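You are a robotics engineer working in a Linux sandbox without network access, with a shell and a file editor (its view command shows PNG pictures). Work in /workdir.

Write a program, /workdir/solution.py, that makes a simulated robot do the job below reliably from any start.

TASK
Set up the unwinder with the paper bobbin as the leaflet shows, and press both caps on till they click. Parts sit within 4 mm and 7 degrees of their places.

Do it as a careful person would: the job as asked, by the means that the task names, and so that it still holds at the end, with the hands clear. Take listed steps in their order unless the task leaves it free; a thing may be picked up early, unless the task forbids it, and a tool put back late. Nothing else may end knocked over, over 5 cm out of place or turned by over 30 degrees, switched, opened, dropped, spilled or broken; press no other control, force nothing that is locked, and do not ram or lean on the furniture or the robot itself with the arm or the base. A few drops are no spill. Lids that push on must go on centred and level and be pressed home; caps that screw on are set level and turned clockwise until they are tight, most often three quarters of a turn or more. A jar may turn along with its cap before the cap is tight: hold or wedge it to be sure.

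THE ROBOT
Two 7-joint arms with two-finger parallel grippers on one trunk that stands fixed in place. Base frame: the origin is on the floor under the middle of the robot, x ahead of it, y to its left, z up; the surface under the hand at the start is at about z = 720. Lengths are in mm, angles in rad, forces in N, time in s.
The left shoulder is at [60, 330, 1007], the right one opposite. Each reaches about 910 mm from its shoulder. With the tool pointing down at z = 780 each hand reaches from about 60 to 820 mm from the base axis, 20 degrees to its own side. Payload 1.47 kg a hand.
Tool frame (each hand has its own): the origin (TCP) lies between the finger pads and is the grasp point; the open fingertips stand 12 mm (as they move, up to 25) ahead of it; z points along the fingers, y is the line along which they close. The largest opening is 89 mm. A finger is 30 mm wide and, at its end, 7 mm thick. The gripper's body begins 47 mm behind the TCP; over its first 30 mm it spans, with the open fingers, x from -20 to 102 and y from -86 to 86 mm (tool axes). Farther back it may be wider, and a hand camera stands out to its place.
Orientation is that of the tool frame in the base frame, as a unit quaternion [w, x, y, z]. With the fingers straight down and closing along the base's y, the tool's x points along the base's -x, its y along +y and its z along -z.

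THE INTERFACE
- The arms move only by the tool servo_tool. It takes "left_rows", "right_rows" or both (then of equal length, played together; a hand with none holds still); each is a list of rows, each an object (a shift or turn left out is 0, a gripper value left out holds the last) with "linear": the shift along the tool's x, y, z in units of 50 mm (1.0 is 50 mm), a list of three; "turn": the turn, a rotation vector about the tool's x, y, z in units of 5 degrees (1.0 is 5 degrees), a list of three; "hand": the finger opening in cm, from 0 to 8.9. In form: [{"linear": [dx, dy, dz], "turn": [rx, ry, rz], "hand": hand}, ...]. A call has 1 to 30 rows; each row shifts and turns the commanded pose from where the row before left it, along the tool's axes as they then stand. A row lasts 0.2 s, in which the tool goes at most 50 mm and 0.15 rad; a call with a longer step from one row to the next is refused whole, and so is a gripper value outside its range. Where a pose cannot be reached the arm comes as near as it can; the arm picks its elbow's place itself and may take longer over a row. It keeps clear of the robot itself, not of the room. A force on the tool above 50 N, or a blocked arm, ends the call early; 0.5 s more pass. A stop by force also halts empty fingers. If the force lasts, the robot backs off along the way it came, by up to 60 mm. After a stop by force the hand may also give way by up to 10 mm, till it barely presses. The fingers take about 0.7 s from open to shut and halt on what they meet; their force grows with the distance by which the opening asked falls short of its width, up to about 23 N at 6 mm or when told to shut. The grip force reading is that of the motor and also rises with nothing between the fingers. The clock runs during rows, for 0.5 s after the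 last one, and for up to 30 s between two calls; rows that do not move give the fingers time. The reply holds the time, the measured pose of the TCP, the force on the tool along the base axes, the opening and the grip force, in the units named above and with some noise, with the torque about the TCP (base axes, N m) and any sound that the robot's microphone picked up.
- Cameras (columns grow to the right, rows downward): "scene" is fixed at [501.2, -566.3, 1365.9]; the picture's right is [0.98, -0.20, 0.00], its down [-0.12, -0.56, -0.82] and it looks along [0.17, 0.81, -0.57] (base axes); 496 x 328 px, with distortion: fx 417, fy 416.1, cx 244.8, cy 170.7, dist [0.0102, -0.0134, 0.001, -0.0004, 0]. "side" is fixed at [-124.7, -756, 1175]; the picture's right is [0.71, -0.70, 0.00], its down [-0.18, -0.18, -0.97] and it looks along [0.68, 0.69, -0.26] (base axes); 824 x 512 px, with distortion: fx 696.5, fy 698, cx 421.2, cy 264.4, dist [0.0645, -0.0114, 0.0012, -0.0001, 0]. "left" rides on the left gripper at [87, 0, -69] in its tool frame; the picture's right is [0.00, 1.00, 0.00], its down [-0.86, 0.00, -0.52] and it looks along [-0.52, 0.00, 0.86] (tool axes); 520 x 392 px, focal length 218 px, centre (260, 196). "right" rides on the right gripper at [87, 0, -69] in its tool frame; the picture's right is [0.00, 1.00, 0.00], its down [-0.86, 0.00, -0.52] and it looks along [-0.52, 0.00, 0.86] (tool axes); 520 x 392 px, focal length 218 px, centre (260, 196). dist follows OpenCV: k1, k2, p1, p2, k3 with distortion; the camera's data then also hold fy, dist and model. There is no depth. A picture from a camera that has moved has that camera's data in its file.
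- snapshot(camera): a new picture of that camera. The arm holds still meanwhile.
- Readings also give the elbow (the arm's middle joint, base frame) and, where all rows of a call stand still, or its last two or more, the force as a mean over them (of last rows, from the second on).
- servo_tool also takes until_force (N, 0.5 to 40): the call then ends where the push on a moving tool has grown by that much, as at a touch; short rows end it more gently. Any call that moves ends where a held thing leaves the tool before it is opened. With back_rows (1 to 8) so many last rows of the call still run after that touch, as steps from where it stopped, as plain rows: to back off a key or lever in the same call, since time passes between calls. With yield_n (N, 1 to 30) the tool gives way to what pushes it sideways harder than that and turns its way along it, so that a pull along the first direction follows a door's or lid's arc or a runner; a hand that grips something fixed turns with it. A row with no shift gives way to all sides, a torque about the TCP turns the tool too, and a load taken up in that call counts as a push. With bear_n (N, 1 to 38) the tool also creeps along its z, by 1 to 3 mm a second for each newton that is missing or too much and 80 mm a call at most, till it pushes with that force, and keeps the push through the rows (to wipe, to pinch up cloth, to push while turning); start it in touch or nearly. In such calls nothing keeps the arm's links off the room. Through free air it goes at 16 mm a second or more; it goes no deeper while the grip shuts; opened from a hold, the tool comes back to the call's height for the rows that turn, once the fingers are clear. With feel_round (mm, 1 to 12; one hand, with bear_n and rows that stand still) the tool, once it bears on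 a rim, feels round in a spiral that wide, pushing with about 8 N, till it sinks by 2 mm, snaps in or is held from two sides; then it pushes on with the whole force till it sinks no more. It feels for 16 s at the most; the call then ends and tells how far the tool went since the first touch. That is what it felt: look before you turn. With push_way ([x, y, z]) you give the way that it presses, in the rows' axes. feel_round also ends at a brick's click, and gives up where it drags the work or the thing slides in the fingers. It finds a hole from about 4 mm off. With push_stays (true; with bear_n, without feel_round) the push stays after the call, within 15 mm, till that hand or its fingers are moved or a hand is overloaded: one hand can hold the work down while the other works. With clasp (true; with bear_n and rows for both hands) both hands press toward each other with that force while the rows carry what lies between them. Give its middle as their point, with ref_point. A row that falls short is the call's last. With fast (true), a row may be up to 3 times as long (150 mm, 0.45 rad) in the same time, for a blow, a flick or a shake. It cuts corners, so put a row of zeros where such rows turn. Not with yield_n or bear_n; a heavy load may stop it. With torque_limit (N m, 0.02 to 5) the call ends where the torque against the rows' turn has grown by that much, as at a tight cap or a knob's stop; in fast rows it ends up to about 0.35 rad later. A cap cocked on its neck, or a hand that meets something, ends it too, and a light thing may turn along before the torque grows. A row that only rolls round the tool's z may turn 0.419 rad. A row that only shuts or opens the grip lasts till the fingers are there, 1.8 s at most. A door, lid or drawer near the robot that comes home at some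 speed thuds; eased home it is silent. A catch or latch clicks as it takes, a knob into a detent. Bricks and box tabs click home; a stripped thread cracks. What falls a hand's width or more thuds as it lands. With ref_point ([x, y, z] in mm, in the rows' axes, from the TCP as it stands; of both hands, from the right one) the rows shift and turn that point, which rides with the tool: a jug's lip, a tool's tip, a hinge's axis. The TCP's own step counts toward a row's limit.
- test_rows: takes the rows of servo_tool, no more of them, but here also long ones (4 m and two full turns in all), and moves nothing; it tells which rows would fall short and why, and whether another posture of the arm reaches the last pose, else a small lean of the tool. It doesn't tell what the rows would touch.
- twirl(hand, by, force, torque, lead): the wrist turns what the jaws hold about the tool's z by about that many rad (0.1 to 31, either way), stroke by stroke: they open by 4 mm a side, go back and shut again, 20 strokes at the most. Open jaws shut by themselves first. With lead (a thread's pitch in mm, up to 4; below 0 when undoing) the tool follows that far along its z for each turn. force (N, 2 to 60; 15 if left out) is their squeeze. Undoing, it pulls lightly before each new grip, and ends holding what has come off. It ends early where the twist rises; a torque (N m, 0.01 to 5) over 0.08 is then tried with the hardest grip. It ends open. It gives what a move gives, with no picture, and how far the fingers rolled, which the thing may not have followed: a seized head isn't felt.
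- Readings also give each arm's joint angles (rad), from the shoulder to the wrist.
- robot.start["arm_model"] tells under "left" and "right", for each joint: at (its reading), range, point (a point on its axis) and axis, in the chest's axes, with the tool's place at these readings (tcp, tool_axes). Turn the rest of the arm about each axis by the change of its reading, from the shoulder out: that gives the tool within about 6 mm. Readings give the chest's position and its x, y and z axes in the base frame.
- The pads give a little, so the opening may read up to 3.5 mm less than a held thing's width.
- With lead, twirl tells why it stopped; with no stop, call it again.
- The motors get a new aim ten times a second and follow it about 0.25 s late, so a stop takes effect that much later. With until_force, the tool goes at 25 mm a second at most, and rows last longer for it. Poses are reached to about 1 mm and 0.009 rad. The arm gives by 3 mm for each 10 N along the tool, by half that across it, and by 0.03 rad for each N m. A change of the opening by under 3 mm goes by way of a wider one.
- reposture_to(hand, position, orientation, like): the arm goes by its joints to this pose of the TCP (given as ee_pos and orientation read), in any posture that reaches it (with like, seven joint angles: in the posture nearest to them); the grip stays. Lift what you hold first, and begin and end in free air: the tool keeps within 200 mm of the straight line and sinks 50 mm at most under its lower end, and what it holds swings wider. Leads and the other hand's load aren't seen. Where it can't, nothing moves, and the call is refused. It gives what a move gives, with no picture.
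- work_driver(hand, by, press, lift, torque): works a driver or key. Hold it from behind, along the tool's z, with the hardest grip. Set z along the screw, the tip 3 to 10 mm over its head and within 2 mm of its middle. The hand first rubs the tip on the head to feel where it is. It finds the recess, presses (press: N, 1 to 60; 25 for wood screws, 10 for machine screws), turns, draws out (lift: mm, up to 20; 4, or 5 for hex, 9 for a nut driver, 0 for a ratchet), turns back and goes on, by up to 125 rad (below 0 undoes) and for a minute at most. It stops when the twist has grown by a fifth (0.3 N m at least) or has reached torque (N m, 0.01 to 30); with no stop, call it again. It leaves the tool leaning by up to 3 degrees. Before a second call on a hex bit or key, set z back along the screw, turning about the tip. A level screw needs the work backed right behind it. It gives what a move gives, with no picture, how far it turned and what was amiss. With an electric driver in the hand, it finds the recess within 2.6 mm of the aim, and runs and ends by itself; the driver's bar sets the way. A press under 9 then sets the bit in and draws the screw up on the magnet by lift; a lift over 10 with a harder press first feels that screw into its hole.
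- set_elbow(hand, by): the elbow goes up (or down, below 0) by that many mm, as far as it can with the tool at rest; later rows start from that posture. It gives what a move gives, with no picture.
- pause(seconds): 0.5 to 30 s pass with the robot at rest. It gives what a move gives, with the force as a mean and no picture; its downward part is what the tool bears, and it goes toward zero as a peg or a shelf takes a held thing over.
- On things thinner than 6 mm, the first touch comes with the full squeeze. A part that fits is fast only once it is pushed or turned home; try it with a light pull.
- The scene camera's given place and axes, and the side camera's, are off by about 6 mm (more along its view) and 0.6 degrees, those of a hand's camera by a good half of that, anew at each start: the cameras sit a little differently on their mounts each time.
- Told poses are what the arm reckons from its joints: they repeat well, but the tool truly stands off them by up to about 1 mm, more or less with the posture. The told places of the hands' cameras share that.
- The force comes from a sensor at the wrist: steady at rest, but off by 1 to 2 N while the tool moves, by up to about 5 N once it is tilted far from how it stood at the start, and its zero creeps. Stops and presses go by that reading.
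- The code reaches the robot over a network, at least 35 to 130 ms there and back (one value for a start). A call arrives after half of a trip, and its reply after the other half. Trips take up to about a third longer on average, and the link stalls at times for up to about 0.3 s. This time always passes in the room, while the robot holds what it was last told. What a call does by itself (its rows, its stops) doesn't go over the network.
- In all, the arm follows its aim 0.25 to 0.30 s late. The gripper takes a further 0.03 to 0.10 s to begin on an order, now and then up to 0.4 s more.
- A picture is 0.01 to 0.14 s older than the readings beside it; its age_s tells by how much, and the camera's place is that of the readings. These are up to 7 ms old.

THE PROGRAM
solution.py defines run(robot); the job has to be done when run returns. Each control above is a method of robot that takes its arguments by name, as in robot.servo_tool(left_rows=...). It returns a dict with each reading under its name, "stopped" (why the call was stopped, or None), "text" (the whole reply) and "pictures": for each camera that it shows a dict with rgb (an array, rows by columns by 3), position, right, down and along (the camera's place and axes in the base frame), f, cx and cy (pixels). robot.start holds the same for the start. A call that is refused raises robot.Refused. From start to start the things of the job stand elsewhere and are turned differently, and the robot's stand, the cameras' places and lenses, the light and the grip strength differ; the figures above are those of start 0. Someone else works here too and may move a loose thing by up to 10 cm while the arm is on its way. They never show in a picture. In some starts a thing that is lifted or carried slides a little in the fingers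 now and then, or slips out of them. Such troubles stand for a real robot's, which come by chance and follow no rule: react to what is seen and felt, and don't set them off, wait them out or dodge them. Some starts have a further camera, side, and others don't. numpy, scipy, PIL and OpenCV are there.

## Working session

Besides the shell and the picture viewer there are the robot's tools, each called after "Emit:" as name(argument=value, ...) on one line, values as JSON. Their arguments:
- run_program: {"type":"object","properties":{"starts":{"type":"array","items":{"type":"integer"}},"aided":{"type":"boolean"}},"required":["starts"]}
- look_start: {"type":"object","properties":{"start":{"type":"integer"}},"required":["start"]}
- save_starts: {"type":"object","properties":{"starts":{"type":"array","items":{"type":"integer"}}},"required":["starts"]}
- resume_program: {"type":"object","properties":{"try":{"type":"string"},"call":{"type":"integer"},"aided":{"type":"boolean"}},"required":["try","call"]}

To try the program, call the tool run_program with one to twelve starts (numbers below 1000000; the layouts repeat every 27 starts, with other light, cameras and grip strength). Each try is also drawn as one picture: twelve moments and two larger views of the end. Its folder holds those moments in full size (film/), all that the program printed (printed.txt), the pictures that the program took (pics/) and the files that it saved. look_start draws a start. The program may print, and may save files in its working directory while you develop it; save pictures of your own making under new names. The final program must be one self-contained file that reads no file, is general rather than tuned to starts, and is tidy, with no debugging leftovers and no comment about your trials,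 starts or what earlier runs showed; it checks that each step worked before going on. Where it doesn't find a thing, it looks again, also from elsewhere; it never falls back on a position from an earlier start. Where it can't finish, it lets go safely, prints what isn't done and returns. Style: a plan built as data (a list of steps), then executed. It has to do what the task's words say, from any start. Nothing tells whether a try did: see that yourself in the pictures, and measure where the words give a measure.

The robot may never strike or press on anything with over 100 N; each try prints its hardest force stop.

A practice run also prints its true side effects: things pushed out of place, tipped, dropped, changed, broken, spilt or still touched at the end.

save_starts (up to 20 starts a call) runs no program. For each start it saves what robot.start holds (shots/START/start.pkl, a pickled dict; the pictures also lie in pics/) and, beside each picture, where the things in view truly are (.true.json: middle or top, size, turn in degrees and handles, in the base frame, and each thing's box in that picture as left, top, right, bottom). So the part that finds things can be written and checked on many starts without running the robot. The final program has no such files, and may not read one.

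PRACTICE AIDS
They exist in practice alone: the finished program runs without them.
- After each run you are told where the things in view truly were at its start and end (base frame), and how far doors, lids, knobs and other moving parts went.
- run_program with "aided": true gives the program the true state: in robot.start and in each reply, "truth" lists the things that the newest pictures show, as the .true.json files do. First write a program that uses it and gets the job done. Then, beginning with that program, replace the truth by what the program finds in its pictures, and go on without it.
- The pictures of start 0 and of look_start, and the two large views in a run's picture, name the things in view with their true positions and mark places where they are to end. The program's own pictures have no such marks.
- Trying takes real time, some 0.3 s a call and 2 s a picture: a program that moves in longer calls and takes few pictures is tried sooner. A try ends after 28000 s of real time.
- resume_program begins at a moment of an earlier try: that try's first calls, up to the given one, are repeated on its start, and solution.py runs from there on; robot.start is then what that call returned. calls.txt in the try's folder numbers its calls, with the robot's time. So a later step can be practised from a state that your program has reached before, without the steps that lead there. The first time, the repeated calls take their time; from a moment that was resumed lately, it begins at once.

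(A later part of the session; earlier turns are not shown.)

View /workdir/m1.png

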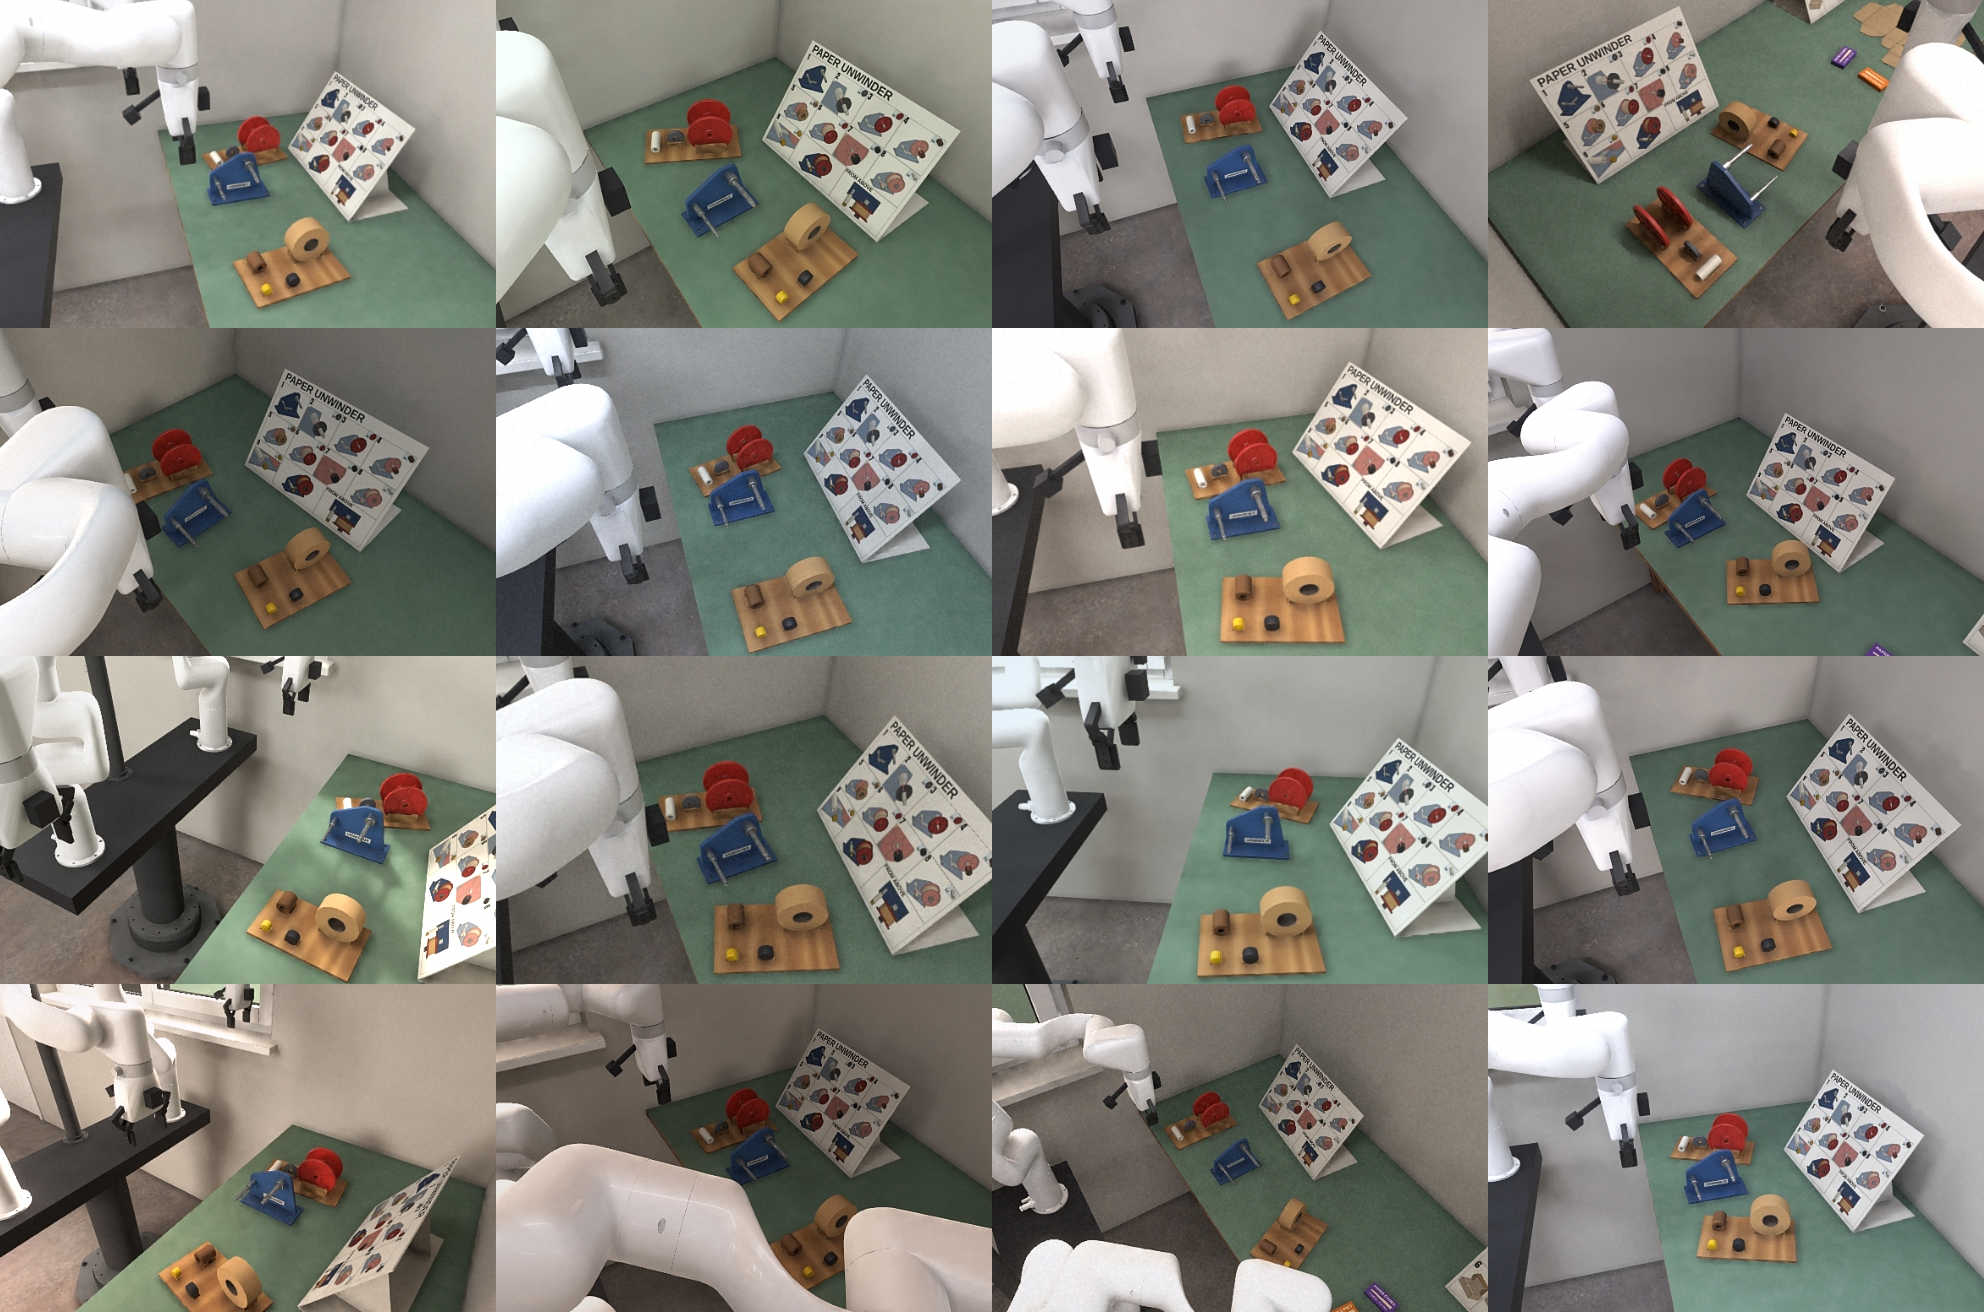

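```bash
mkdir -p /workdir/dev; cd /workdir; cat > dev/base0.py <<'EOF'
import numpy as np, pickle, math
from scipy.spatial.transform import Rotation as Rot

def q2R(q): return Rot.from_quat([q[1],q[2],q[3],q[0]]).as_matrix()
def R2q(R):
    x,y,z,w=Rot.from_matrix(R).as_quat(); return [float(w),float(x),float(y),float(z)]
def Rz(d): return Rot.from_euler('z',d,degrees=True).as_matrix()
def Ry(d): return Rot.from_euler('y',d,degrees=True).as_matrix()
def Rx(d): return Rot.from_euler('x',d,degrees=True).as_matrix()
DOWN=np.diag([-1.,1,-1])
CAM=np.array([87.,0,-69]); ALONG=np.array([-0.5185,0,0.855])

class Arm:
    def __init__(s,robot,side):
        s.r=robot; s.side=side; s.last=robot.start
    def pose(s):
        return np.array(s.last[s.side+'_ee_pos'],float), q2R(s.last[s.side+'_orientation'])
    def rows(s,p1,R1,step=45,ang=0.13,p0=None,R0=None):
        if p0 is None: p0,R0=s.pose()
        p1=np.array(p1,float)
        rv=Rot.from_matrix(R0.T@R1).as_rotvec()
        n=max(1,int(np.ceil(np.linalg.norm(p1-p0)/step)),int(np.ceil(np.linalg.norm(rv)/ang)))
        out=[]
        for i in range(n):
            R=R0@Rot.from_rotvec(rv*i/n).as_matrix()
            out.append({'linear':(R.T@(p1-p0)/n/50).tolist(),'turn':(np.degrees(rv/n)/5).tolist()})
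        return out
    def servo(s,rows,**k):
        for i in range(0,len(rows),30):
            s.last=s.r.servo_tool(**{s.side+'_rows':rows[i:i+30]},**k)
            if s.last['stopped']:
                print('STOP',s.last['stopped']); break
        return s.last
    def move(s,p,R,hand=None,step=45,**k):
        rows=s.rows(p,R,step)
        if hand is not None: rows[0]['hand']=hand/10
        s.servo(rows,**k)
        q,Q=s.pose()
        print(s.side,'at',q,'err',np.round(q-p,1),round(np.degrees(Rot.from_matrix(Q.T@R).magnitude()),2),'F',s.last[s.side+'_ft_force'],'j',s.last[s.side+'_joint angles'])
        return s.last
    def grip(s,w):
        s.servo([{'hand':w/10}]); print('grip',s.last[s.side+'_gripper_width'],s.last[s.side+'_grasp_force']); return s.last
    def snap(s,name,cam=None):
        r=s.r.snapshot(camera=cam or s.side); s.last=r
        pickle.dump(r,open(name+'.pkl','wb'))
        return r['pictures'][cam or s.side]
def look_pose(target,R,dist):
    return np.array(target,float)-R@ALONG*dist-R@CAM
EOF
cat dev/base0.py > solution.py; cat >> solution.py <<'EOF'
def run(robot):
    A=Arm(robot,'right'); L=Arm(robot,'left')
    r=L.move([330,450,1100],DOWN); print(r['text']); print(r.keys(), r['pictures'].keys())
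    A.last=r
    # leaflet
    R=Ry(-25)@DOWN
    A.move([800,120,1000],R); A.snap('leaf1')
    A.move([810,200,1000],R); A.snap('leaf2')
    R=Ry(-35)@DOWN
    A.move([830,170,930],R); A.snap('leaf3')
    A.move([830,90,930],R); A.snap('leaf4')
    A.move([830,250,930],R); A.snap('leaf5')
    A.move([700,150,950],DOWN); A.snap('s1')
    A.move([740,170,910],DOWN); A.snap('s2')
    A.move([760,0,900],DOWN); A.snap('c1')
    A.move([700,0,840],DOWN); A.snap('c2')
    A.move([700,0,1000],DOWN)
    R=Rz(80)@DOWN
    A.move([700,120,920],R); A.snap('s3')
    A.move([700,-20,900],R); A.snap('c3')
    A.move([500,-200,1000],DOWN)
    L.last=A.last
    L.move([700,400,950],DOWN); L.snap('r1')
    L.move([700,470,900],DOWN); L.snap('r2')
    L.move([700,320,900],DOWN); L.snap('r3')
    L.move([620,400,860],DOWN); L.snap('r4')
EOF
```

```text
(no output)
```

Emit:
run_program(starts=[4], aided=true)

```text
start 4: the program crashed; ended at 4 s after 3 calls; force stops 0; side effects: none; picture: runs/004_start4/film.png
truly, at the start (base frame, mm): brake disc middle [632.0, 397.0, 752.0], turned -180.0 degrees; side flange middle [727.0, 433.0, 787.0], turned -180.0 degrees; wooden hub middle [685.0, 38.0, 746.0], turned -107.0 degrees; paper bobbin middle [813.0, 60.0, 777.0], turned -107.0 degrees; side flange middle [727.0, 363.0, 787.0], turned -180.0 degrees; guide roller middle [577.0, 397.0, 740.0], turned -180.0 degrees; axle cap middle [755.0, -30.0, 742.0], turned 93.0 degrees; pin cap middle [692.0, -42.0, 738.0], turned -35.0 degrees
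truly, at the end (base frame, mm): brake disc middle [632.0, 397.0, 752.0], turned -180.0 degrees; side flange middle [727.0, 433.0, 787.0], turned -180.0 degrees; wooden hub middle [685.0, 38.0, 746.0], turned -107.0 degrees; paper bobbin middle [813.0, 60.0, 777.0], turned -107.0 degrees; side flange middle [727.0, 363.0, 787.0], turned -180.0 degrees; guide roller middle [577.0, 397.0, 740.0], turned -180.0 degrees; axle cap middle [755.0, -30.0, 742.0], turned 93.0 degrees; pin cap middle [692.0, -42.0, 738.0], turned -35.0 degrees; bobbin cradle middle [766.0, 19.0, 730.0], turned -78.0 degrees
left at [ 329.5  450.9 1099.4] err [-0.5  0.9 -0.6] 0.16 F [-0.4, -0.3, -0.3] j [1.023, -1.103, -0.707, 2.136, -0.661, 1.908, -2.738]
time_s: 1.6
left_ee_pos: [329.5, 450.9, 1099.4]
left_orientation: [0.001, 0.0, 1.0, -0.001]
left_ft_force: [-0.4, -0.3, -0.3]
left_torque: [0.05, -0.06, 0.0]
left_gripper_width: 88.8
left_grasp_force: 0.1
left_joint angles: [1.023, -1.103, -0.707, 2.136, -0.661, 1.908, -2.738]
left_elbow: [-38.0, 555.1, 1175.1]
right_ee_pos: [463.1, -13.7, 1118.5]
right_orientation: [0.0, 0.001, 1.0, 0.001]
right_ft_force: [-0.1, 0.1, -0.2]
right_torque: [-0.03, -0.02, 0.0]
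right_gripper_width: 88.8
right_grasp_force: 0.2
right_joint angles: [0.442, 0.145, 0.251, 1.435, -0.035, 1.564, -2.449]
right_elbow: [137.9, -279.0, 1289.8]
left joints allow a turn about the tool's z of: [1.047, -6.283]
chest position: [0.0, -0.0, 1007.0]
chest axes: [[1.0, 0.0, 0.0], [0.0, 1.0, 0.0], [0.0, 0.0, 1.0]]
dict_keys(['stopped', 'text', 'time_s', 'left_ee_pos', 'left_orientation', 'left_ft_force', 'left_torque', 'left_gripper_width', 'left_grasp_force', 'left_joint angles', 'left_elbow', 'right_ee_pos', 'right_orientation', 'right_ft_force', 'right_torque', 'right_gripper_width', 'right_grasp_force', 'right_joint angles', 'right_elbow', "left joints allow a turn about the tool's z of", 'chest position', 'chest axes', 'truth', 'pictures']) dict_keys([])
right at [ 660.7   64.7 1047.5] err [-139.3  -55.3   47.5] 10.3 F [0.1, 0.2, 0.2] j [0.607, 0.97, 0.113, 0.412, -0.251, 1.557, -2.501]
Traceback (most recent call last):
  File "solution.py", line 56, in run
    A.move([810,200,1000],R); A.snap('leaf2')
    ~~~~~~^^^^^^^^^^^^^^^^^^
  File "solution.py", line 35, in move
    rows=s.rows(p,R,step)
  File "solution.py", line 19, in rows
    if p0 is None: p0,R0=s.pose()
                         ~~~~~~^^
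  File "solution.py", line 17, in pose
    return np.array(s.last[s.side+'_ee_pos'],float), q2R(s.last[s.side+'_orientation'])
                    ~~~~~~^^^^^^^^^^^^^^^^^^
KeyError: 'right_ee_pos'
```

```bash
cd /workdir; ls -R runs/004_start4 | head -30; cat runs/004_start4/calls.txt; python3 -c "
import pickle
d=pickle.load(open('runs/004_start4/leaf1.pkl','rb'))
print({k:v for k,v in d.items() if k not in('pictures','truth')}); print(d['pictures']['right'].keys())
"
cat > dev/kin.py <<'EOF'
import numpy as np, pickle
from scipy.spatial.transform import Rotation as Rot
from scipy.optimize import least_squares
class Kin:
    def __init__(s,start,side):
        m=start['arm_model'][side]
        s.at=np.array(m['at']); s.rng=np.array(m['range'])
        C=np.array(start['chest axes']).T; c=np.array(start['chest position'])
        s.pt=np.array(m['point'])@C.T+c; s.ax=np.array(m['axis'])@C.T; s.ax/=np.linalg.norm(s.ax,axis=1)[:,None]
        s.tcp=C@np.array(m['tcp'])+c; s.R=C@np.array(m['tool_axes']).T
    def fk(s,q,full=False):
        R=np.eye(3); t=np.zeros(3); P=[];A=[]
        for i in range(7):
            P.append(R@s.pt[i]+t); A.append(R@s.ax[i])
            Q=Rot.from_rotvec(s.ax[i]*(q[i]-s.at[i])).as_matrix()
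            t=t+R@(s.pt[i]-Q@s.pt[i]); R=R@Q
        p=R@s.tcp+t
        if full: return p,R@s.R,np.array(P),np.array(A)
        return p,R@s.R
if __name__=='__main__':
    np.set_printoptions(precision=2,suppress=True)
    for st in (0,4,9):
      d=pickle.load(open(f'shots/{st}/start.pkl','rb'))
      for side in ('left','right'):
        k=Kin(d,side); p,R,P,A=k.fk(np.zeros(7),True); print(side,p,R.ravel()); 
        if st==0: print(np.c_[P,A])
    for st in range(40):
      d=pickle.load(open(f'shots/{st}/start.pkl','rb')); print(st,d['left_joint angles'],d['right_joint angles'],d['left_orientation'],d['right_orientation'])
EOF
python3 dev/kin.py
```

```text
runs/004_start4:
calls.txt
film
film.png
leaf1.pkl
pics
printed.txt
solution.py

runs/004_start4/film:
00_0s.png
01_0s.png
02_0s.png
03_0s.png
04_0s.png
05_0s.png
06_4s.png
07_4s.png
08_4s.png
09_4s.png
10_4s.png
11_4s.png

runs/004_start4/pics:
000_left.json
000_left.png
000_right.json
000_right.png
000_scene.json
000_scene.png
1 1.6 s servo_tool
2 3.6 s servo_tool
3 3.7 s snapshot
{'stopped': None, 'text': 'taken', 'taken': ''}
dict_keys(['position', 'right', 'down', 'along', 'f', 'cx', 'cy', 'age_s', 'rgb'])
left [ -40.82  330.01 1889.33] [-1.  0. -0. -0. -1.  0. -0.  0.  1.]
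[[  60.2   330.   1007.      0.      0.     -1.  ]
 [  60.2   330.   1007.     -0.      1.      0.  ]
 [  60.19  329.95 1300.03    0.     -0.     -1.  ]
 [ 112.64  330.01 1300.      0.      1.      0.  ]
 [  35.11  329.98 1642.54    0.      0.     -1.  ]
 [  35.11  329.98 1642.54   -0.      1.     -0.  ]
 [ -40.82  329.97 1739.53    0.     -0.     -1.  ]]
right [ -40.85 -330.03 1889.39] [-1.  0.  0. -0. -1. -0.  0. -0.  1.]
[[  60.2  -330.   1007.      0.      0.      1.  ]
 [  60.2  -330.   1007.     -0.      1.      0.  ]
 [  60.16 -330.04 1300.02   -0.     -0.      1.  ]
 [ 112.68 -330.   1300.05    0.      1.     -0.  ]
 [  35.17 -330.02 1642.6    -0.      0.      1.  ]
 [  35.17 -330.02 1642.6    -0.      1.     -0.  ]
 [ -40.8  -330.03 1739.59    0.     -0.      1.  ]]
left [ -40.97  329.91 1889.21] [-1. -0. -0.  0. -1. -0. -0. -0.  1.]
right [ -40.95 -330.05 1889.34] [-1.  0.  0. -0. -1.  0.  0.  0.  1.]
left [ -40.62  329.92 1889.27] [-1. -0.  0.  0. -1.  0.  0.  0.  1.]
right [ -41.   -330.   1889.31] [-1. -0.  0.  0. -1.  0.  0.  0.  1.]
0 [-0.934, -0.532, 0.649, 2.182, 0.316, 1.407, 2.733] [0.173, 0.307, 0.489, 1.503, -0.145, 1.365, -2.471] [0.0, 0.0, 1.0, 0.0] [0.001, 0.0, 1.0, 0.0]
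1 [1.496, -0.604, -0.836, 2.018, -0.438, 1.559, -2.381] [0.223, 0.065, 0.305, 1.716, -0.019, 1.363, -2.611] [0.001, 0.001, 1.0, 0.001] [0.0, 0.0, 1.0, 0.0]
2 [1.412, -0.915, -0.716, 2.121, -0.559, 1.765, -2.334] [0.986, -0.319, -0.307, 1.962, -0.094, 1.487, -2.438] [0.0, -0.001, 1.0, 0.0] [0.0, 0.001, 1.0, 0.0]
3 [1.147, -0.339, -0.628, 2.025, -0.199, 1.398, -2.56] [1.122, -0.51, -0.442, 2.084, -0.211, 1.527, -2.4] [0.0, 0.0, 1.0, 0.0] [0.0, 0.0, 1.0, 0.0]
4 [1.257, -0.787, -0.675, 2.133, -0.464, 1.663, -2.445] [0.442, 0.145, 0.251, 1.435, -0.035, 1.564, -2.449] [0.001, -0.001, 1.0, 0.001] [0.0, 0.001, 1.0, 0.001]
5 [0.693, -0.248, -0.244, 2.087, -0.061, 1.297, -2.669] [1.48, -0.422, -0.869, 2.004, -0.321, 1.426, -2.436] [0.0, 0.001, 1.0, 0.0] [0.001, 0.001, 1.0, 0.001]
6 [0.915, -0.515, -0.3, 2.073, -0.147, 1.564, -2.492] [1.389, -0.567, -0.836, 2.183, -0.419, 1.379, -2.419] [0.0, 0.002, 1.0, 0.0] [0.001, 0.0, 1.0, 0.0]
7 [1.442, -0.759, -0.801, 2.135, -0.517, 1.588, -2.353] [0.623, -0.119, -0.112, 1.986, -0.014, 1.272, -2.623] [0.001, 0.0, 1.0, 0.0] [0.0, 0.001, 1.0, 0.0]
8 [0.62, -0.469, -0.279, 2.155, -0.126, 1.442, -2.756] [1.012, -0.407, -0.347, 2.014, -0.134, 1.513, -2.442] [-0.001, 0.001, 1.0, 0.0] [0.0, 0.0, 1.0, 0.0]
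9 [0.668, -0.349, -0.278, 2.204, -0.098, 1.276, -2.707] [-0.918, -0.265, 0.145, 1.963, 0.038, 1.44, 2.358] [0.0, 0.001, 1.0, 0.0] [0.0, 0.0, 1.0, 0.0]
10 [0.66, -0.372, -0.269, 2.136, -0.099, 1.365, -2.714] [1.447, -0.368, -0.864, 2.047, -0.288, 1.349, -2.456] [0.001, 0.001, 1.0, 0.0] [0.001, 0.002, 1.0, -0.002]
11 [1.23, -0.852, -0.654, 2.162, -0.482, 1.7, -2.445] [0.482, 0.065, 0.145, 1.546, -0.01, 1.529, -2.513] [0.0, 0.0, 1.0, 0.001] [0.001, 0.001, 1.0, 0.0]
12 [1.063, -0.476, -0.393, 2.033, -0.176, 1.553, -2.429] [1.464, -0.471, -0.873, 2.086, -0.363, 1.384, -2.421] [0.0, 0.0, 1.0, -0.001] [0.001, 0.001, 1.0, 0.0]
13 [-0.684, -0.618, -0.099, 2.201, -0.058, 1.557, 2.377] [0.536, -0.086, -0.009, 1.993, 0.0, 1.232, -2.613] [0.0, 0.0, 1.0, 0.0] [0.0, 0.002, 1.0, 0.0]
14 [-1.082, -0.579, 0.815, 2.21, 0.419, 1.372, 2.697] [-1.257, -0.36, 0.686, 2.072, 0.23, 1.36, 2.491] [0.0, 0.0, 1.0, 0.0] [0.0, 0.0, 1.0, 0.0]
15 [0.656, -0.356, -0.257, 2.051, -0.089, 1.436, -2.716] [-0.838, -0.264, 0.166, 1.941, 0.044, 1.461, 2.459] [0.0, 0.0, 1.0, 0.0] [0.001, 0.001, 1.0, 0.0]
16 [1.199, -0.597, -0.487, 2.072, -0.267, 1.609, -2.367] [0.545, -0.105, -0.03, 2.004, -0.003, 1.243, -2.627] [0.0, 0.0, 1.0, 0.0] [0.0, 0.0, 1.0, 0.0]
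17 [1.431, -0.787, -0.817, 1.95, -0.553, 1.761, -2.471] [0.623, -0.117, -0.112, 2.016, -0.014, 1.241, -2.623] [0.0, 0.0, 1.0, 0.0] [0.001, 0.001, 1.0, 0.0]
18 [0.686, -0.271, -0.244, 2.026, -0.066, 1.379, -2.679] [1.429, -0.464, -0.873, 2.162, -0.363, 1.309, -2.433] [0.0, 0.0, 1.0, 0.0] [0.0, 0.0, 1.0, 0.0]
19 [-0.876, -0.557, 0.609, 2.206, 0.312, 1.415, 2.749] [0.476, -0.031, 0.089, 1.873, 0.003, 1.3, -2.574] [0.0, 0.001, 1.0, 0.0] [-0.001, 0.002, 1.0, -0.001]
20 [-0.939, -0.641, 0.557, 2.142, 0.321, 1.564, 2.663] [0.632, -0.171, 0.061, 1.918, 0.01, 1.395, -2.45] [0.0, 0.0, 1.0, 0.0] [0.0, 0.0, 1.0, 0.0]
21 [1.332, -0.733, -0.724, 2.1, -0.459, 1.627, -2.421] [-0.761, -0.267, 0.105, 1.991, 0.028, 1.415, 2.475] [0.0, 0.0, 1.0, 0.0] [0.001, -0.001, 1.0, 0.0]
22 [1.127, -0.459, -0.838, 2.128, -0.344, 1.346, -2.719] [0.742, -0.236, -0.073, 2.021, -0.016, 1.358, -2.464] [0.0, 0.001, 1.0, 0.0] [-0.001, 0.001, 1.0, 0.0]
23 [1.421, -0.784, -0.974, 2.129, -0.625, 1.532, -2.498] [0.068, 0.428, 0.623, 1.408, -0.251, 1.386, -2.449] [0.0, -0.001, 1.0, 0.0] [0.0, -0.001, 1.0, -0.002]
24 [1.103, -0.475, -0.431, 2.122, -0.194, 1.459, -2.405] [1.452, -0.36, -0.857, 1.991, -0.274, 1.398, -2.463] [0.0, 0.001, 1.0, 0.0] [0.0, 0.001, 1.0, 0.0]
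25 [1.045, -0.901, -0.539, 2.142, -0.424, 1.803, -2.555] [0.127, 0.244, 0.532, 1.529, -0.124, 1.401, -2.477] [0.0, 0.0, 1.0, -0.001] [0.0, -0.002, 1.0, 0.0]
26 [1.279, -0.682, -0.524, 2.075, -0.321, 1.674, -2.318] [0.71, -0.22, -0.038, 1.911, -0.009, 1.449, -2.466] [-0.001, 0.0, 1.0, 0.0] [0.0, 0.001, 1.0, 0.0]
27 [0.787, -0.494, -0.641, 2.265, -0.298, 1.293, -2.85] [0.483, 0.072, 0.159, 1.817, -0.012, 1.251, -2.498] [0.001, -0.001, 1.0, -0.001] [0.0, 0.0, 1.0, 0.0]
28 [-0.81, -0.599, -0.059, 2.131, -0.031, 1.611, 2.283] [-0.236, 0.138, -0.394, 1.724, 0.054, 1.29, 2.499] [0.0, 0.0, 1.0, -0.002] [0.0, 0.0, 1.0, 0.0]
29 [0.99, -0.492, -0.668, 2.213, -0.305, 1.339, -2.688] [0.955, -0.34, -0.286, 1.946, -0.094, 1.522, -2.454] [0.0, 0.001, 1.0, 0.0] [0.0, 0.0, 1.0, 0.0]
30 [1.066, -0.557, -0.408, 2.101, -0.211, 1.56, -2.426] [1.461, -0.447, -0.843, 1.984, -0.332, 1.473, -2.438] [-0.001, 0.0, 1.0, 0.001] [0.0, 0.0, 1.0, -0.001]
31 [0.892, -0.579, -0.49, 2.178, -0.262, 1.491, -2.646] [0.408, 0.117, 0.272, 1.752, -0.033, 1.278, -2.454] [-0.001, -0.001, 1.0, 0.001] [0.0, 0.001, 1.0, 0.0]
32 [1.475, -0.66, -0.822, 2.061, -0.468, 1.566, -2.37] [0.946, -0.344, -0.281, 1.939, -0.094, 1.534, -2.457] [0.001, 0.0, 1.0, 0.0] [0.0, 0.0, 1.0, 0.0]
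33 [0.702, -0.195, -0.227, 2.058, -0.045, 1.276, -2.649] [1.014, -0.354, -0.335, 1.922, -0.115, 1.557, -2.44] [-0.001, 0.0, 1.0, 0.0] [0.0, 0.0, 1.0, 0.0]
34 [1.436, -0.803, -0.784, 2.14, -0.536, 1.623, -2.342] [0.585, -0.108, -0.066, 1.963, -0.007, 1.286, -2.621] [0.002, 0.0, 1.0, 0.0] [0.0, 0.0, 1.0, 0.0]
35 [1.223, -0.503, -0.738, 2.232, -0.342, 1.311, -2.499] [0.511, -0.089, 0.016, 1.943, 0.002, 1.288, -2.615] [0.0, -0.001, 1.0, -0.001] [0.0, 0.001, 1.0, 0.0]
36 [1.101, -0.459, -0.424, 2.082, -0.183, 1.485, -2.409] [1.463, -0.309, -0.874, 2.004, -0.241, 1.344, -2.475] [0.0, 0.0, 1.0, 0.0] [0.001, 0.0, 1.0, 0.001]
37 [1.079, -0.393, -0.595, 2.112, -0.218, 1.365, -2.574] [1.447, -0.398, -0.843, 1.988, -0.297, 1.431, -2.457] [0.0, -0.002, 1.0, -0.001] [0.0, -0.001, 1.0, 0.0]
38 [-0.597, -0.253, 0.424, 2.119, 0.108, 1.257, 2.923] [0.438, 0.089, 0.211, 1.517, -0.019, 1.538, -2.492] [0.0, 0.001, 1.0, 0.0] [0.0, 0.0, 1.0, 0.0]
39 [1.283, -0.515, -0.906, 2.145, -0.408, 1.353, -2.602] [1.134, -0.49, -0.447, 2.059, -0.204, 1.532, -2.396] [0.0, 0.0, 1.0, 0.0] [0.0, 0.001, 1.0, 0.0]
```

```bash
cd /workdir; sed -i 's/r=s.r.snapshot(camera=cam or s.side); s.last=r/r=s.r.snapshot(camera=cam or s.side); r["state"]={k:v for k,v in s.last.items() if k!="pictures"}/' dev/base0.py
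cat dev/base0.py > solution.py; cat >> solution.py <<'EOF'
def F(t,yaw=0): return Rz(yaw)@Ry(-t)@Rz(180)@DOWN
def run(robot):
    A=Arm(robot,'right'); L=Arm(robot,'left')
    L.last=A.move([400,-350,1100],DOWN)
    R=Rz(-15)@Ry(-45)@DOWN
    L.move([700,230,1000],R); L.snap('leaf1')
    L.move([840,220,960],R); L.snap('leaf2')
    L.move([840,130,960],R); L.snap('leaf3')
    L.move([830,110,900],Rz(-15)@Ry(-25)@DOWN); L.snap('leaf4')
    L.move([830,200,930],Rz(-15)@Ry(-25)@DOWN); L.snap('leaf5')
    L.move([550,230,1000],Rz(-30)@DOWN)
    L.move([550,230,1000],Rz(-110)@DOWN)
    L.move([550,230,1000],F(0))
    L.move([650,200,950],F(31)); L.snap('s1')
    L.move([690,140,910],F(31)); L.snap('s2')
    L.move([620,140,870],F(31)); L.snap('s3')
    L.move([620,140,950],F(31))
    L.move([700,0,900],F(31)); L.snap('c1')
    L.move([670,0,820],F(31)); L.snap('c2')
    L.move([670,0,950],F(31))
    L.move([620,400,950],F(31)); L.snap('r1')
    L.move([680,400,900],F(31)); L.snap('r2')
    L.move([680,500,880],F(31)); L.snap('r3')
    L.move([560,400,830],F(31)); L.snap('r4')
    L.move([560,400,950],F(31))
    L.move([690,290,900],F(31)); L.snap('r5')
    L.move([560,200,950],F(31))
    L.move([560,140,850],F(80)); L.snap('s4')
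    L.move([540,0,800],F(70)); L.snap('c3')
EOF
```

```text
(no output)
```

Emit:
run_program(starts=[4], aided=true)

```text
start 4: the program ran to its end; ended at 30 s after 42 calls; force stops 0; side effects: none; picture: runs/005_start4/film.png
truly, at the start (base frame, mm): brake disc middle [632.0, 397.0, 752.0], turned -180.0 degrees; side flange middle [727.0, 433.0, 787.0], turned -180.0 degrees; wooden hub middle [685.0, 38.0, 746.0], turned -107.0 degrees; paper bobbin middle [813.0, 60.0, 777.0], turned -107.0 degrees; side flange middle [727.0, 363.0, 787.0], turned -180.0 degrees; guide roller middle [577.0, 397.0, 740.0], turned -180.0 degrees; axle cap middle [755.0, -30.0, 742.0], turned 93.0 degrees; pin cap middle [692.0, -42.0, 738.0], turned -35.0 degrees
truly, at the end (base frame, mm): brake disc middle [632.0, 397.0, 752.0], turned -180.0 degrees; side flange middle [727.0, 433.0, 787.0], turned -180.0 degrees; wooden hub middle [685.0, 38.0, 746.0], turned -107.0 degrees; paper bobbin middle [813.0, 60.0, 777.0], turned -107.0 degrees; side flange middle [727.0, 363.0, 787.0], turned -180.0 degrees; guide roller middle [577.0, 397.0, 740.0], turned -180.0 degrees; axle cap middle [755.0, -30.0, 742.0], turned 93.0 degrees; pin cap middle [692.0, -42.0, 738.0], turned -35.0 degrees; flange rack middle [677.0, 398.0, 739.0], turned -90.0 degrees; bobbin cradle middle [766.0, 19.0, 730.0], turned -78.0 degrees
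[2.08, -0.73, -1.485, 1.798, -0.731, 1.456, -2.937]
left at [549.8 230.5 999.4] err [-0.2  0.5 -0.6] 54.72 F [0.3, 0.7, 0.0] j [2.505, -1.681, -0.82, 1.728, -1.567, 2.321, -3.058]
left at [ 550.3  229.7 1000.3] err [ 0.3 -0.3  0.3] 124.72 F [0.0, 0.1, 0.3] j [2.508, -1.674, -0.822, 1.723, -1.567, 2.321, -3.056]
left at [ 550.3  229.7 1000.3] err [-99.7  29.7  50.3] 126.92 F [0.1, 0.0, 0.1] j [2.508, -1.674, -0.822, 1.723, -1.567, 2.321, -3.056]
left at [ 550.3  229.7 1000.3] err [-139.7   89.7   90.3] 126.92 F [0.0, -0.2, 0.0] j [2.508, -1.674, -0.822, 1.723, -1.567, 2.321, -3.056]
left at [ 550.3  229.7 1000.3] err [-69.7  89.7 130.3] 126.92 F [0.0, -0.2, 0.0] j [2.508, -1.674, -0.822, 1.723, -1.567, 2.321, -3.056]
left at [ 550.3  229.7 1000.3] err [-69.7  89.7  50.3] 126.92 F [0.1, 0.1, 0.4] j [2.508, -1.674, -0.822, 1.723, -1.567, 2.321, -3.056]
left at [ 550.3  229.7 1000.3] err [-149.7  229.7  100.3] 126.92 F [0.1, 0.1, 0.3] j [2.508, -1.674, -0.822, 1.723, -1.567, 2.321, -3.056]
left at [ 550.3  229.7 1000.3] err [-119.7  229.7  180.3] 126.92 F [0.1, -0.2, 0.1] j [2.508, -1.674, -0.822, 1.723, -1.567, 2.321, -3.056]
left at [ 550.3  229.7 1000.3] err [-119.7  229.7   50.3] 126.92 F [0.0, -0.1, 0.4] j [2.508, -1.674, -0.822, 1.723, -1.567, 2.321, -3.056]
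left at [549.  230.3 999. ] err [ -71.  -169.7   49. ] 126.53 F [-0.4, 0.1, 0.1] j [2.485, -1.655, -0.848, 1.728, -1.541, 2.295, -3.063]
left at [549.  230.2 998.8] err [-131.  -169.8   98.8] 126.44 F [0.2, 0.1, 0.0] j [2.485, -1.655, -0.848, 1.728, -1.541, 2.295, -3.065]
left at [549.  230.2 998.9] err [-131.  -269.8  118.9] 126.44 F [0.1, 0.3, 0.2] j [2.485, -1.655, -0.848, 1.728, -1.541, 2.295, -3.065]
left at [549.  230.2 998.9] err [ -11.  -169.8  168.9] 126.44 F [0.0, 0.3, 0.2] j [2.485, -1.655, -0.848, 1.728, -1.541, 2.295, -3.065]
left at [549.  230.2 998.9] err [ -11.  -169.8   48.9] 126.44 F [0.0, 0.3, -0.1] j [2.485, -1.655, -0.848, 1.728, -1.541, 2.295, -3.065]
left at [549.  230.2 998.9] err [-141.   -59.8   98.9] 126.44 F [0.2, 0.1, 0.3] j [2.485, -1.655, -0.848, 1.728, -1.541, 2.295, -3.065]
left at [549.  230.2 998.9] err [-11.   30.2  48.9] 126.44 F [0.0, -0.1, 0.5] j [2.485, -1.655, -0.848, 1.728, -1.541, 2.295, -3.065]
left at [549.  230.2 998.9] err [-11.   90.2 148.9] 138.07 F [-0.1, 0.0, 0.6] j [2.485, -1.655, -0.848, 1.728, -1.541, 2.295, -3.065]
left at [549.  230.2 998.9] err [  9.  230.2 198.9] 135.0 F [-0.1, 0.1, 0.3] j [2.485, -1.655, -0.848, 1.728, -1.541, 2.295, -3.065]
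```

```bash
cd /workdir; head -8 runs/005_start4/printed.txt; cat > dev/show.py <<'EOF'
import sys,pickle,numpy as np
from PIL import Image
# show.py out scale cols files...
out,sc,cols=sys.argv[1],float(sys.argv[2]),int(sys.argv[3])
ims=[]
for f in sys.argv[4:]:
    rot=f.endswith('@'); f=f.rstrip('@')
    if f.endswith('.pkl'):
        d=pickle.load(open(f,'rb')); p=list(d['pictures'].values())[0] if 'pictures' in d else d
        im=Image.fromarray(p['rgb'])
    else: im=Image.open(f).convert('RGB')
    if rot: im=im.rotate(180)
    ims.append(im.resize((int(im.width*sc),int(im.height*sc)),Image.BICUBIC))
w=max(i.width for i in ims);h=max(i.height for i in ims)
W=Image.new('RGB',(w*cols,h*((len(ims)+cols-1)//cols)))
for i,im in enumerate(ims): W.paste(im,(i%cols*w,i//cols*h))
W.save(out)
EOF
cd runs/005_start4; python3 ../../dev/show.py ../../m1.png 1.7 2 leaf2.pkl@ leaf3.pkl@ leaf4.pkl@ leaf5.pkl@
```

```text
right at [ 400.2 -350.  1099.9] err [ 0.2  0.  -0.1] 0.23 F [-0.1, 0.6, 0.0] j [0.333, -0.485, -0.293, 2.098, -0.133, 1.511, -3.061]
left at [699.9 228.8 999.4] err [-0.1 -1.2 -0.6] 0.18 F [-0.5, 0.1, 0.6] j [2.147, -0.531, -1.943, 1.974, -1.101, 0.304, -2.487]
left at [840.  220.1 960.2] err [0.  0.1 0.2] 0.23 F [0.1, 0.1, 0.9] j [2.621, -0.976, -2.171, 1.332, -1.145, 0.499, -2.681]
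left at [840.2 130.5 959.9] err [ 0.2  0.5 -0.1] 0.13 F [-0.4, -0.2, 0.9] j [2.82, -1.004, -2.213, 1.223, -1.222, 0.562, -2.532]
left at [830.4 111.6 900.3] err [0.4 1.6 0.3] 0.11 F [-0.1, 0.3, 0.7] j [3.065, -1.204, -2.171, 0.78, -1.025, 1.037, -2.81]
left at [829.  197.3 929.2] err [-1.  -2.7 -0.8] 0.07 F [-0.1, 0.0, 0.3] j [2.836, -1.112, -2.096, 0.96, -1.007, 1.031, -2.88]
left at [ 550.7  230.2 1000.4] err [0.7 0.2 0.4] 0.23 F [-0.4, 0.0, 0.0] j [2.08, -0.73, -1.485, 1.798, -0.731, 1.456, -2.937]
left at [549.8 230.5 999.4] err [-0.2  0.5 -0.6] 54.72 F [0.3, 0.7, 0.0] j [2.505, -1.681, -0.82, 1.728, -1.567, 2.321, -3.058]
```

View /workdir/m1.png

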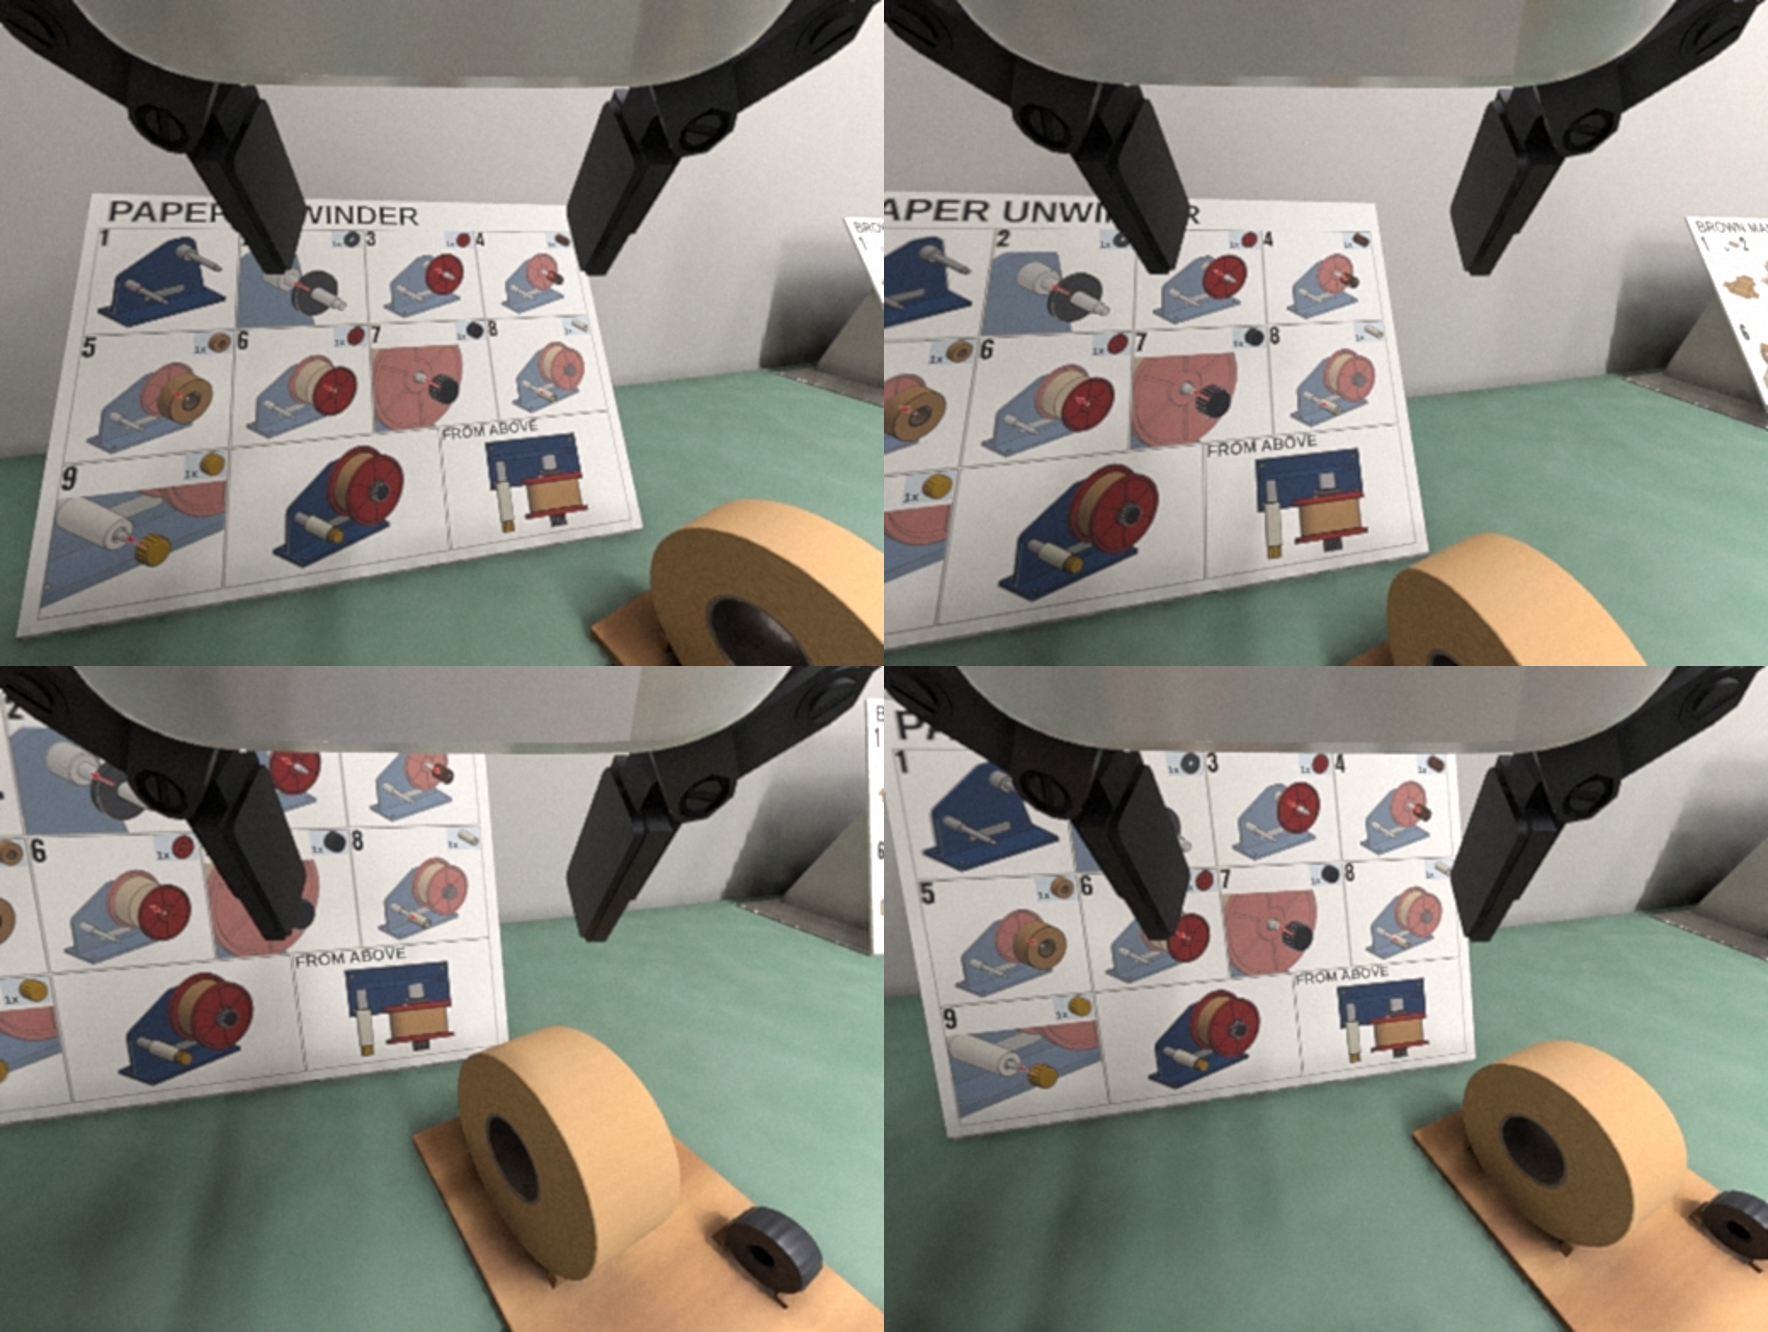

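```bash
cd /workdir; cat >> dev/base0.py <<'EOF'
def F(t,yaw=0): return Rz(yaw)@Ry(-t)@Rz(180)@DOWN
class Kin:
    def __init__(s,start,side):
        m=start['arm_model'][side]; s.side=side
        s.at=np.array(m['at']); s.rng=np.array(m['range'])
        C=np.array(start['chest axes']).T; c=np.array(start['chest position'])
        s.pt=np.array(m['point'])@C.T+c; s.ax=np.array(m['axis'])@C.T; s.ax/=np.linalg.norm(s.ax,axis=1)[:,None]
        s.tcp=C@np.array(m['tcp'])+c; s.R=C@np.array(m['tool_axes']).T
        s.K=[np.cross(np.eye(3),a) for a in s.ax]; s.K2=[k@k for k in s.K]
    def fk(s,q):
        R=np.eye(3); t=np.zeros(3); P=[];A=[]
        for i in range(7):
            P.append(R@s.pt[i]+t); A.append(R@s.ax[i])
            d=q[i]-s.at[i]; Q=np.eye(3)+math.sin(d)*s.K[i]+(1-math.cos(d))*s.K2[i]
            t=t+R@(s.pt[i]-Q@s.pt[i]); R=R@Q
        return R@s.tcp+t,R@s.R,np.array(P),np.array(A)
    def ik(s,p,R,q0=None):
        d=np.array(p)-s.pt[0]; az=math.atan2(d[1],d[0])*s.ax[0][2]
        pref=np.array([az,0.6,0,1.2,0,1.2,0.])
        q=pref.copy() if q0 is None else np.array(q0,float)
        for it in range(100):
            t,Q,P,A=s.fk(q)
            e=np.r_[(p-t)/300,Rot.from_matrix(R@Q.T).as_rotvec()]
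            J=np.r_[np.cross(A,t-P).T/300,A.T]
            Ji=J.T@np.linalg.inv(J@J.T+1e-4*np.eye(6)+0.02*(e@e)*np.eye(6))
            g=np.zeros(7); g[2]=-q[2]*0.3
            dq=Ji@e+(np.eye(7)-Ji@J)@g*(it<70)
            dq*=min(1,0.4/np.abs(dq).max()+1e-9) if np.abs(dq).max()>0 else 1
            q=np.clip(q+dq,s.rng[:,0]+.05,s.rng[:,1]-.05)
            if np.abs(dq).max()<1e-4: break
        return q,np.linalg.norm(e)*300
def repost(A,p,R):
    k=Kin(A.r.start,A.side); q,e=k.ik(np.array(p,float),R)
    try:
        A.last=A.r.reposture_to(hand=A.side,position=list(map(float,p)),orientation=R2q(R),like=q.tolist())
    except A.r.Refused as x: print('REFUSED',x)
    print('repost',p,np.round(q,2),round(e,1),A.last[A.side+'_ee_pos'],A.last[A.side+'_joint angles'],A.last['time_s'],A.last['stopped'])
EOF
cat dev/base0.py > solution.py; cat >> solution.py <<'EOF'
def run(robot):
    A=Arm(robot,'right'); L=Arm(robot,'left')
    repost(A,[450,-350,1050],F(20)); L.last=A.last
    repost(L,[550,230,1050],F(20)); print(L.last['text'])
    L.move([650,200,950],F(31)); L.snap('s1')
    L.move([690,140,910],F(31)); L.snap('s2')
    L.move([620,140,870],F(31)); L.snap('s3')
    L.move([620,140,950],F(31))
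    L.move([700,0,900],F(31)); L.snap('c1')
    L.move([670,0,820],F(31)); L.snap('c2')
    L.move([670,0,950],F(31))
    L.move([620,400,950],F(31)); L.snap('r1')
    L.move([680,400,900],F(31)); L.snap('r2')
    L.move([680,500,880],F(31)); L.snap('r3')
    L.move([560,400,830],F(31)); L.snap('r4')
    L.move([560,400,950],F(31))
    L.move([690,290,900],F(31)); L.snap('r5')
    L.move([560,200,950],F(31))
    L.move([560,140,850],F(80)); L.snap('s4')
    L.move([600,0,810],F(70)); L.snap('c3')
    L.move([600,400,1050],F(30)); A.last=L.last
    A.move([650,0,950],F(30,40))
    A.move([700,90,880],F(60,60)); A.snap('s5')
EOF
```

```text
(no output)
```

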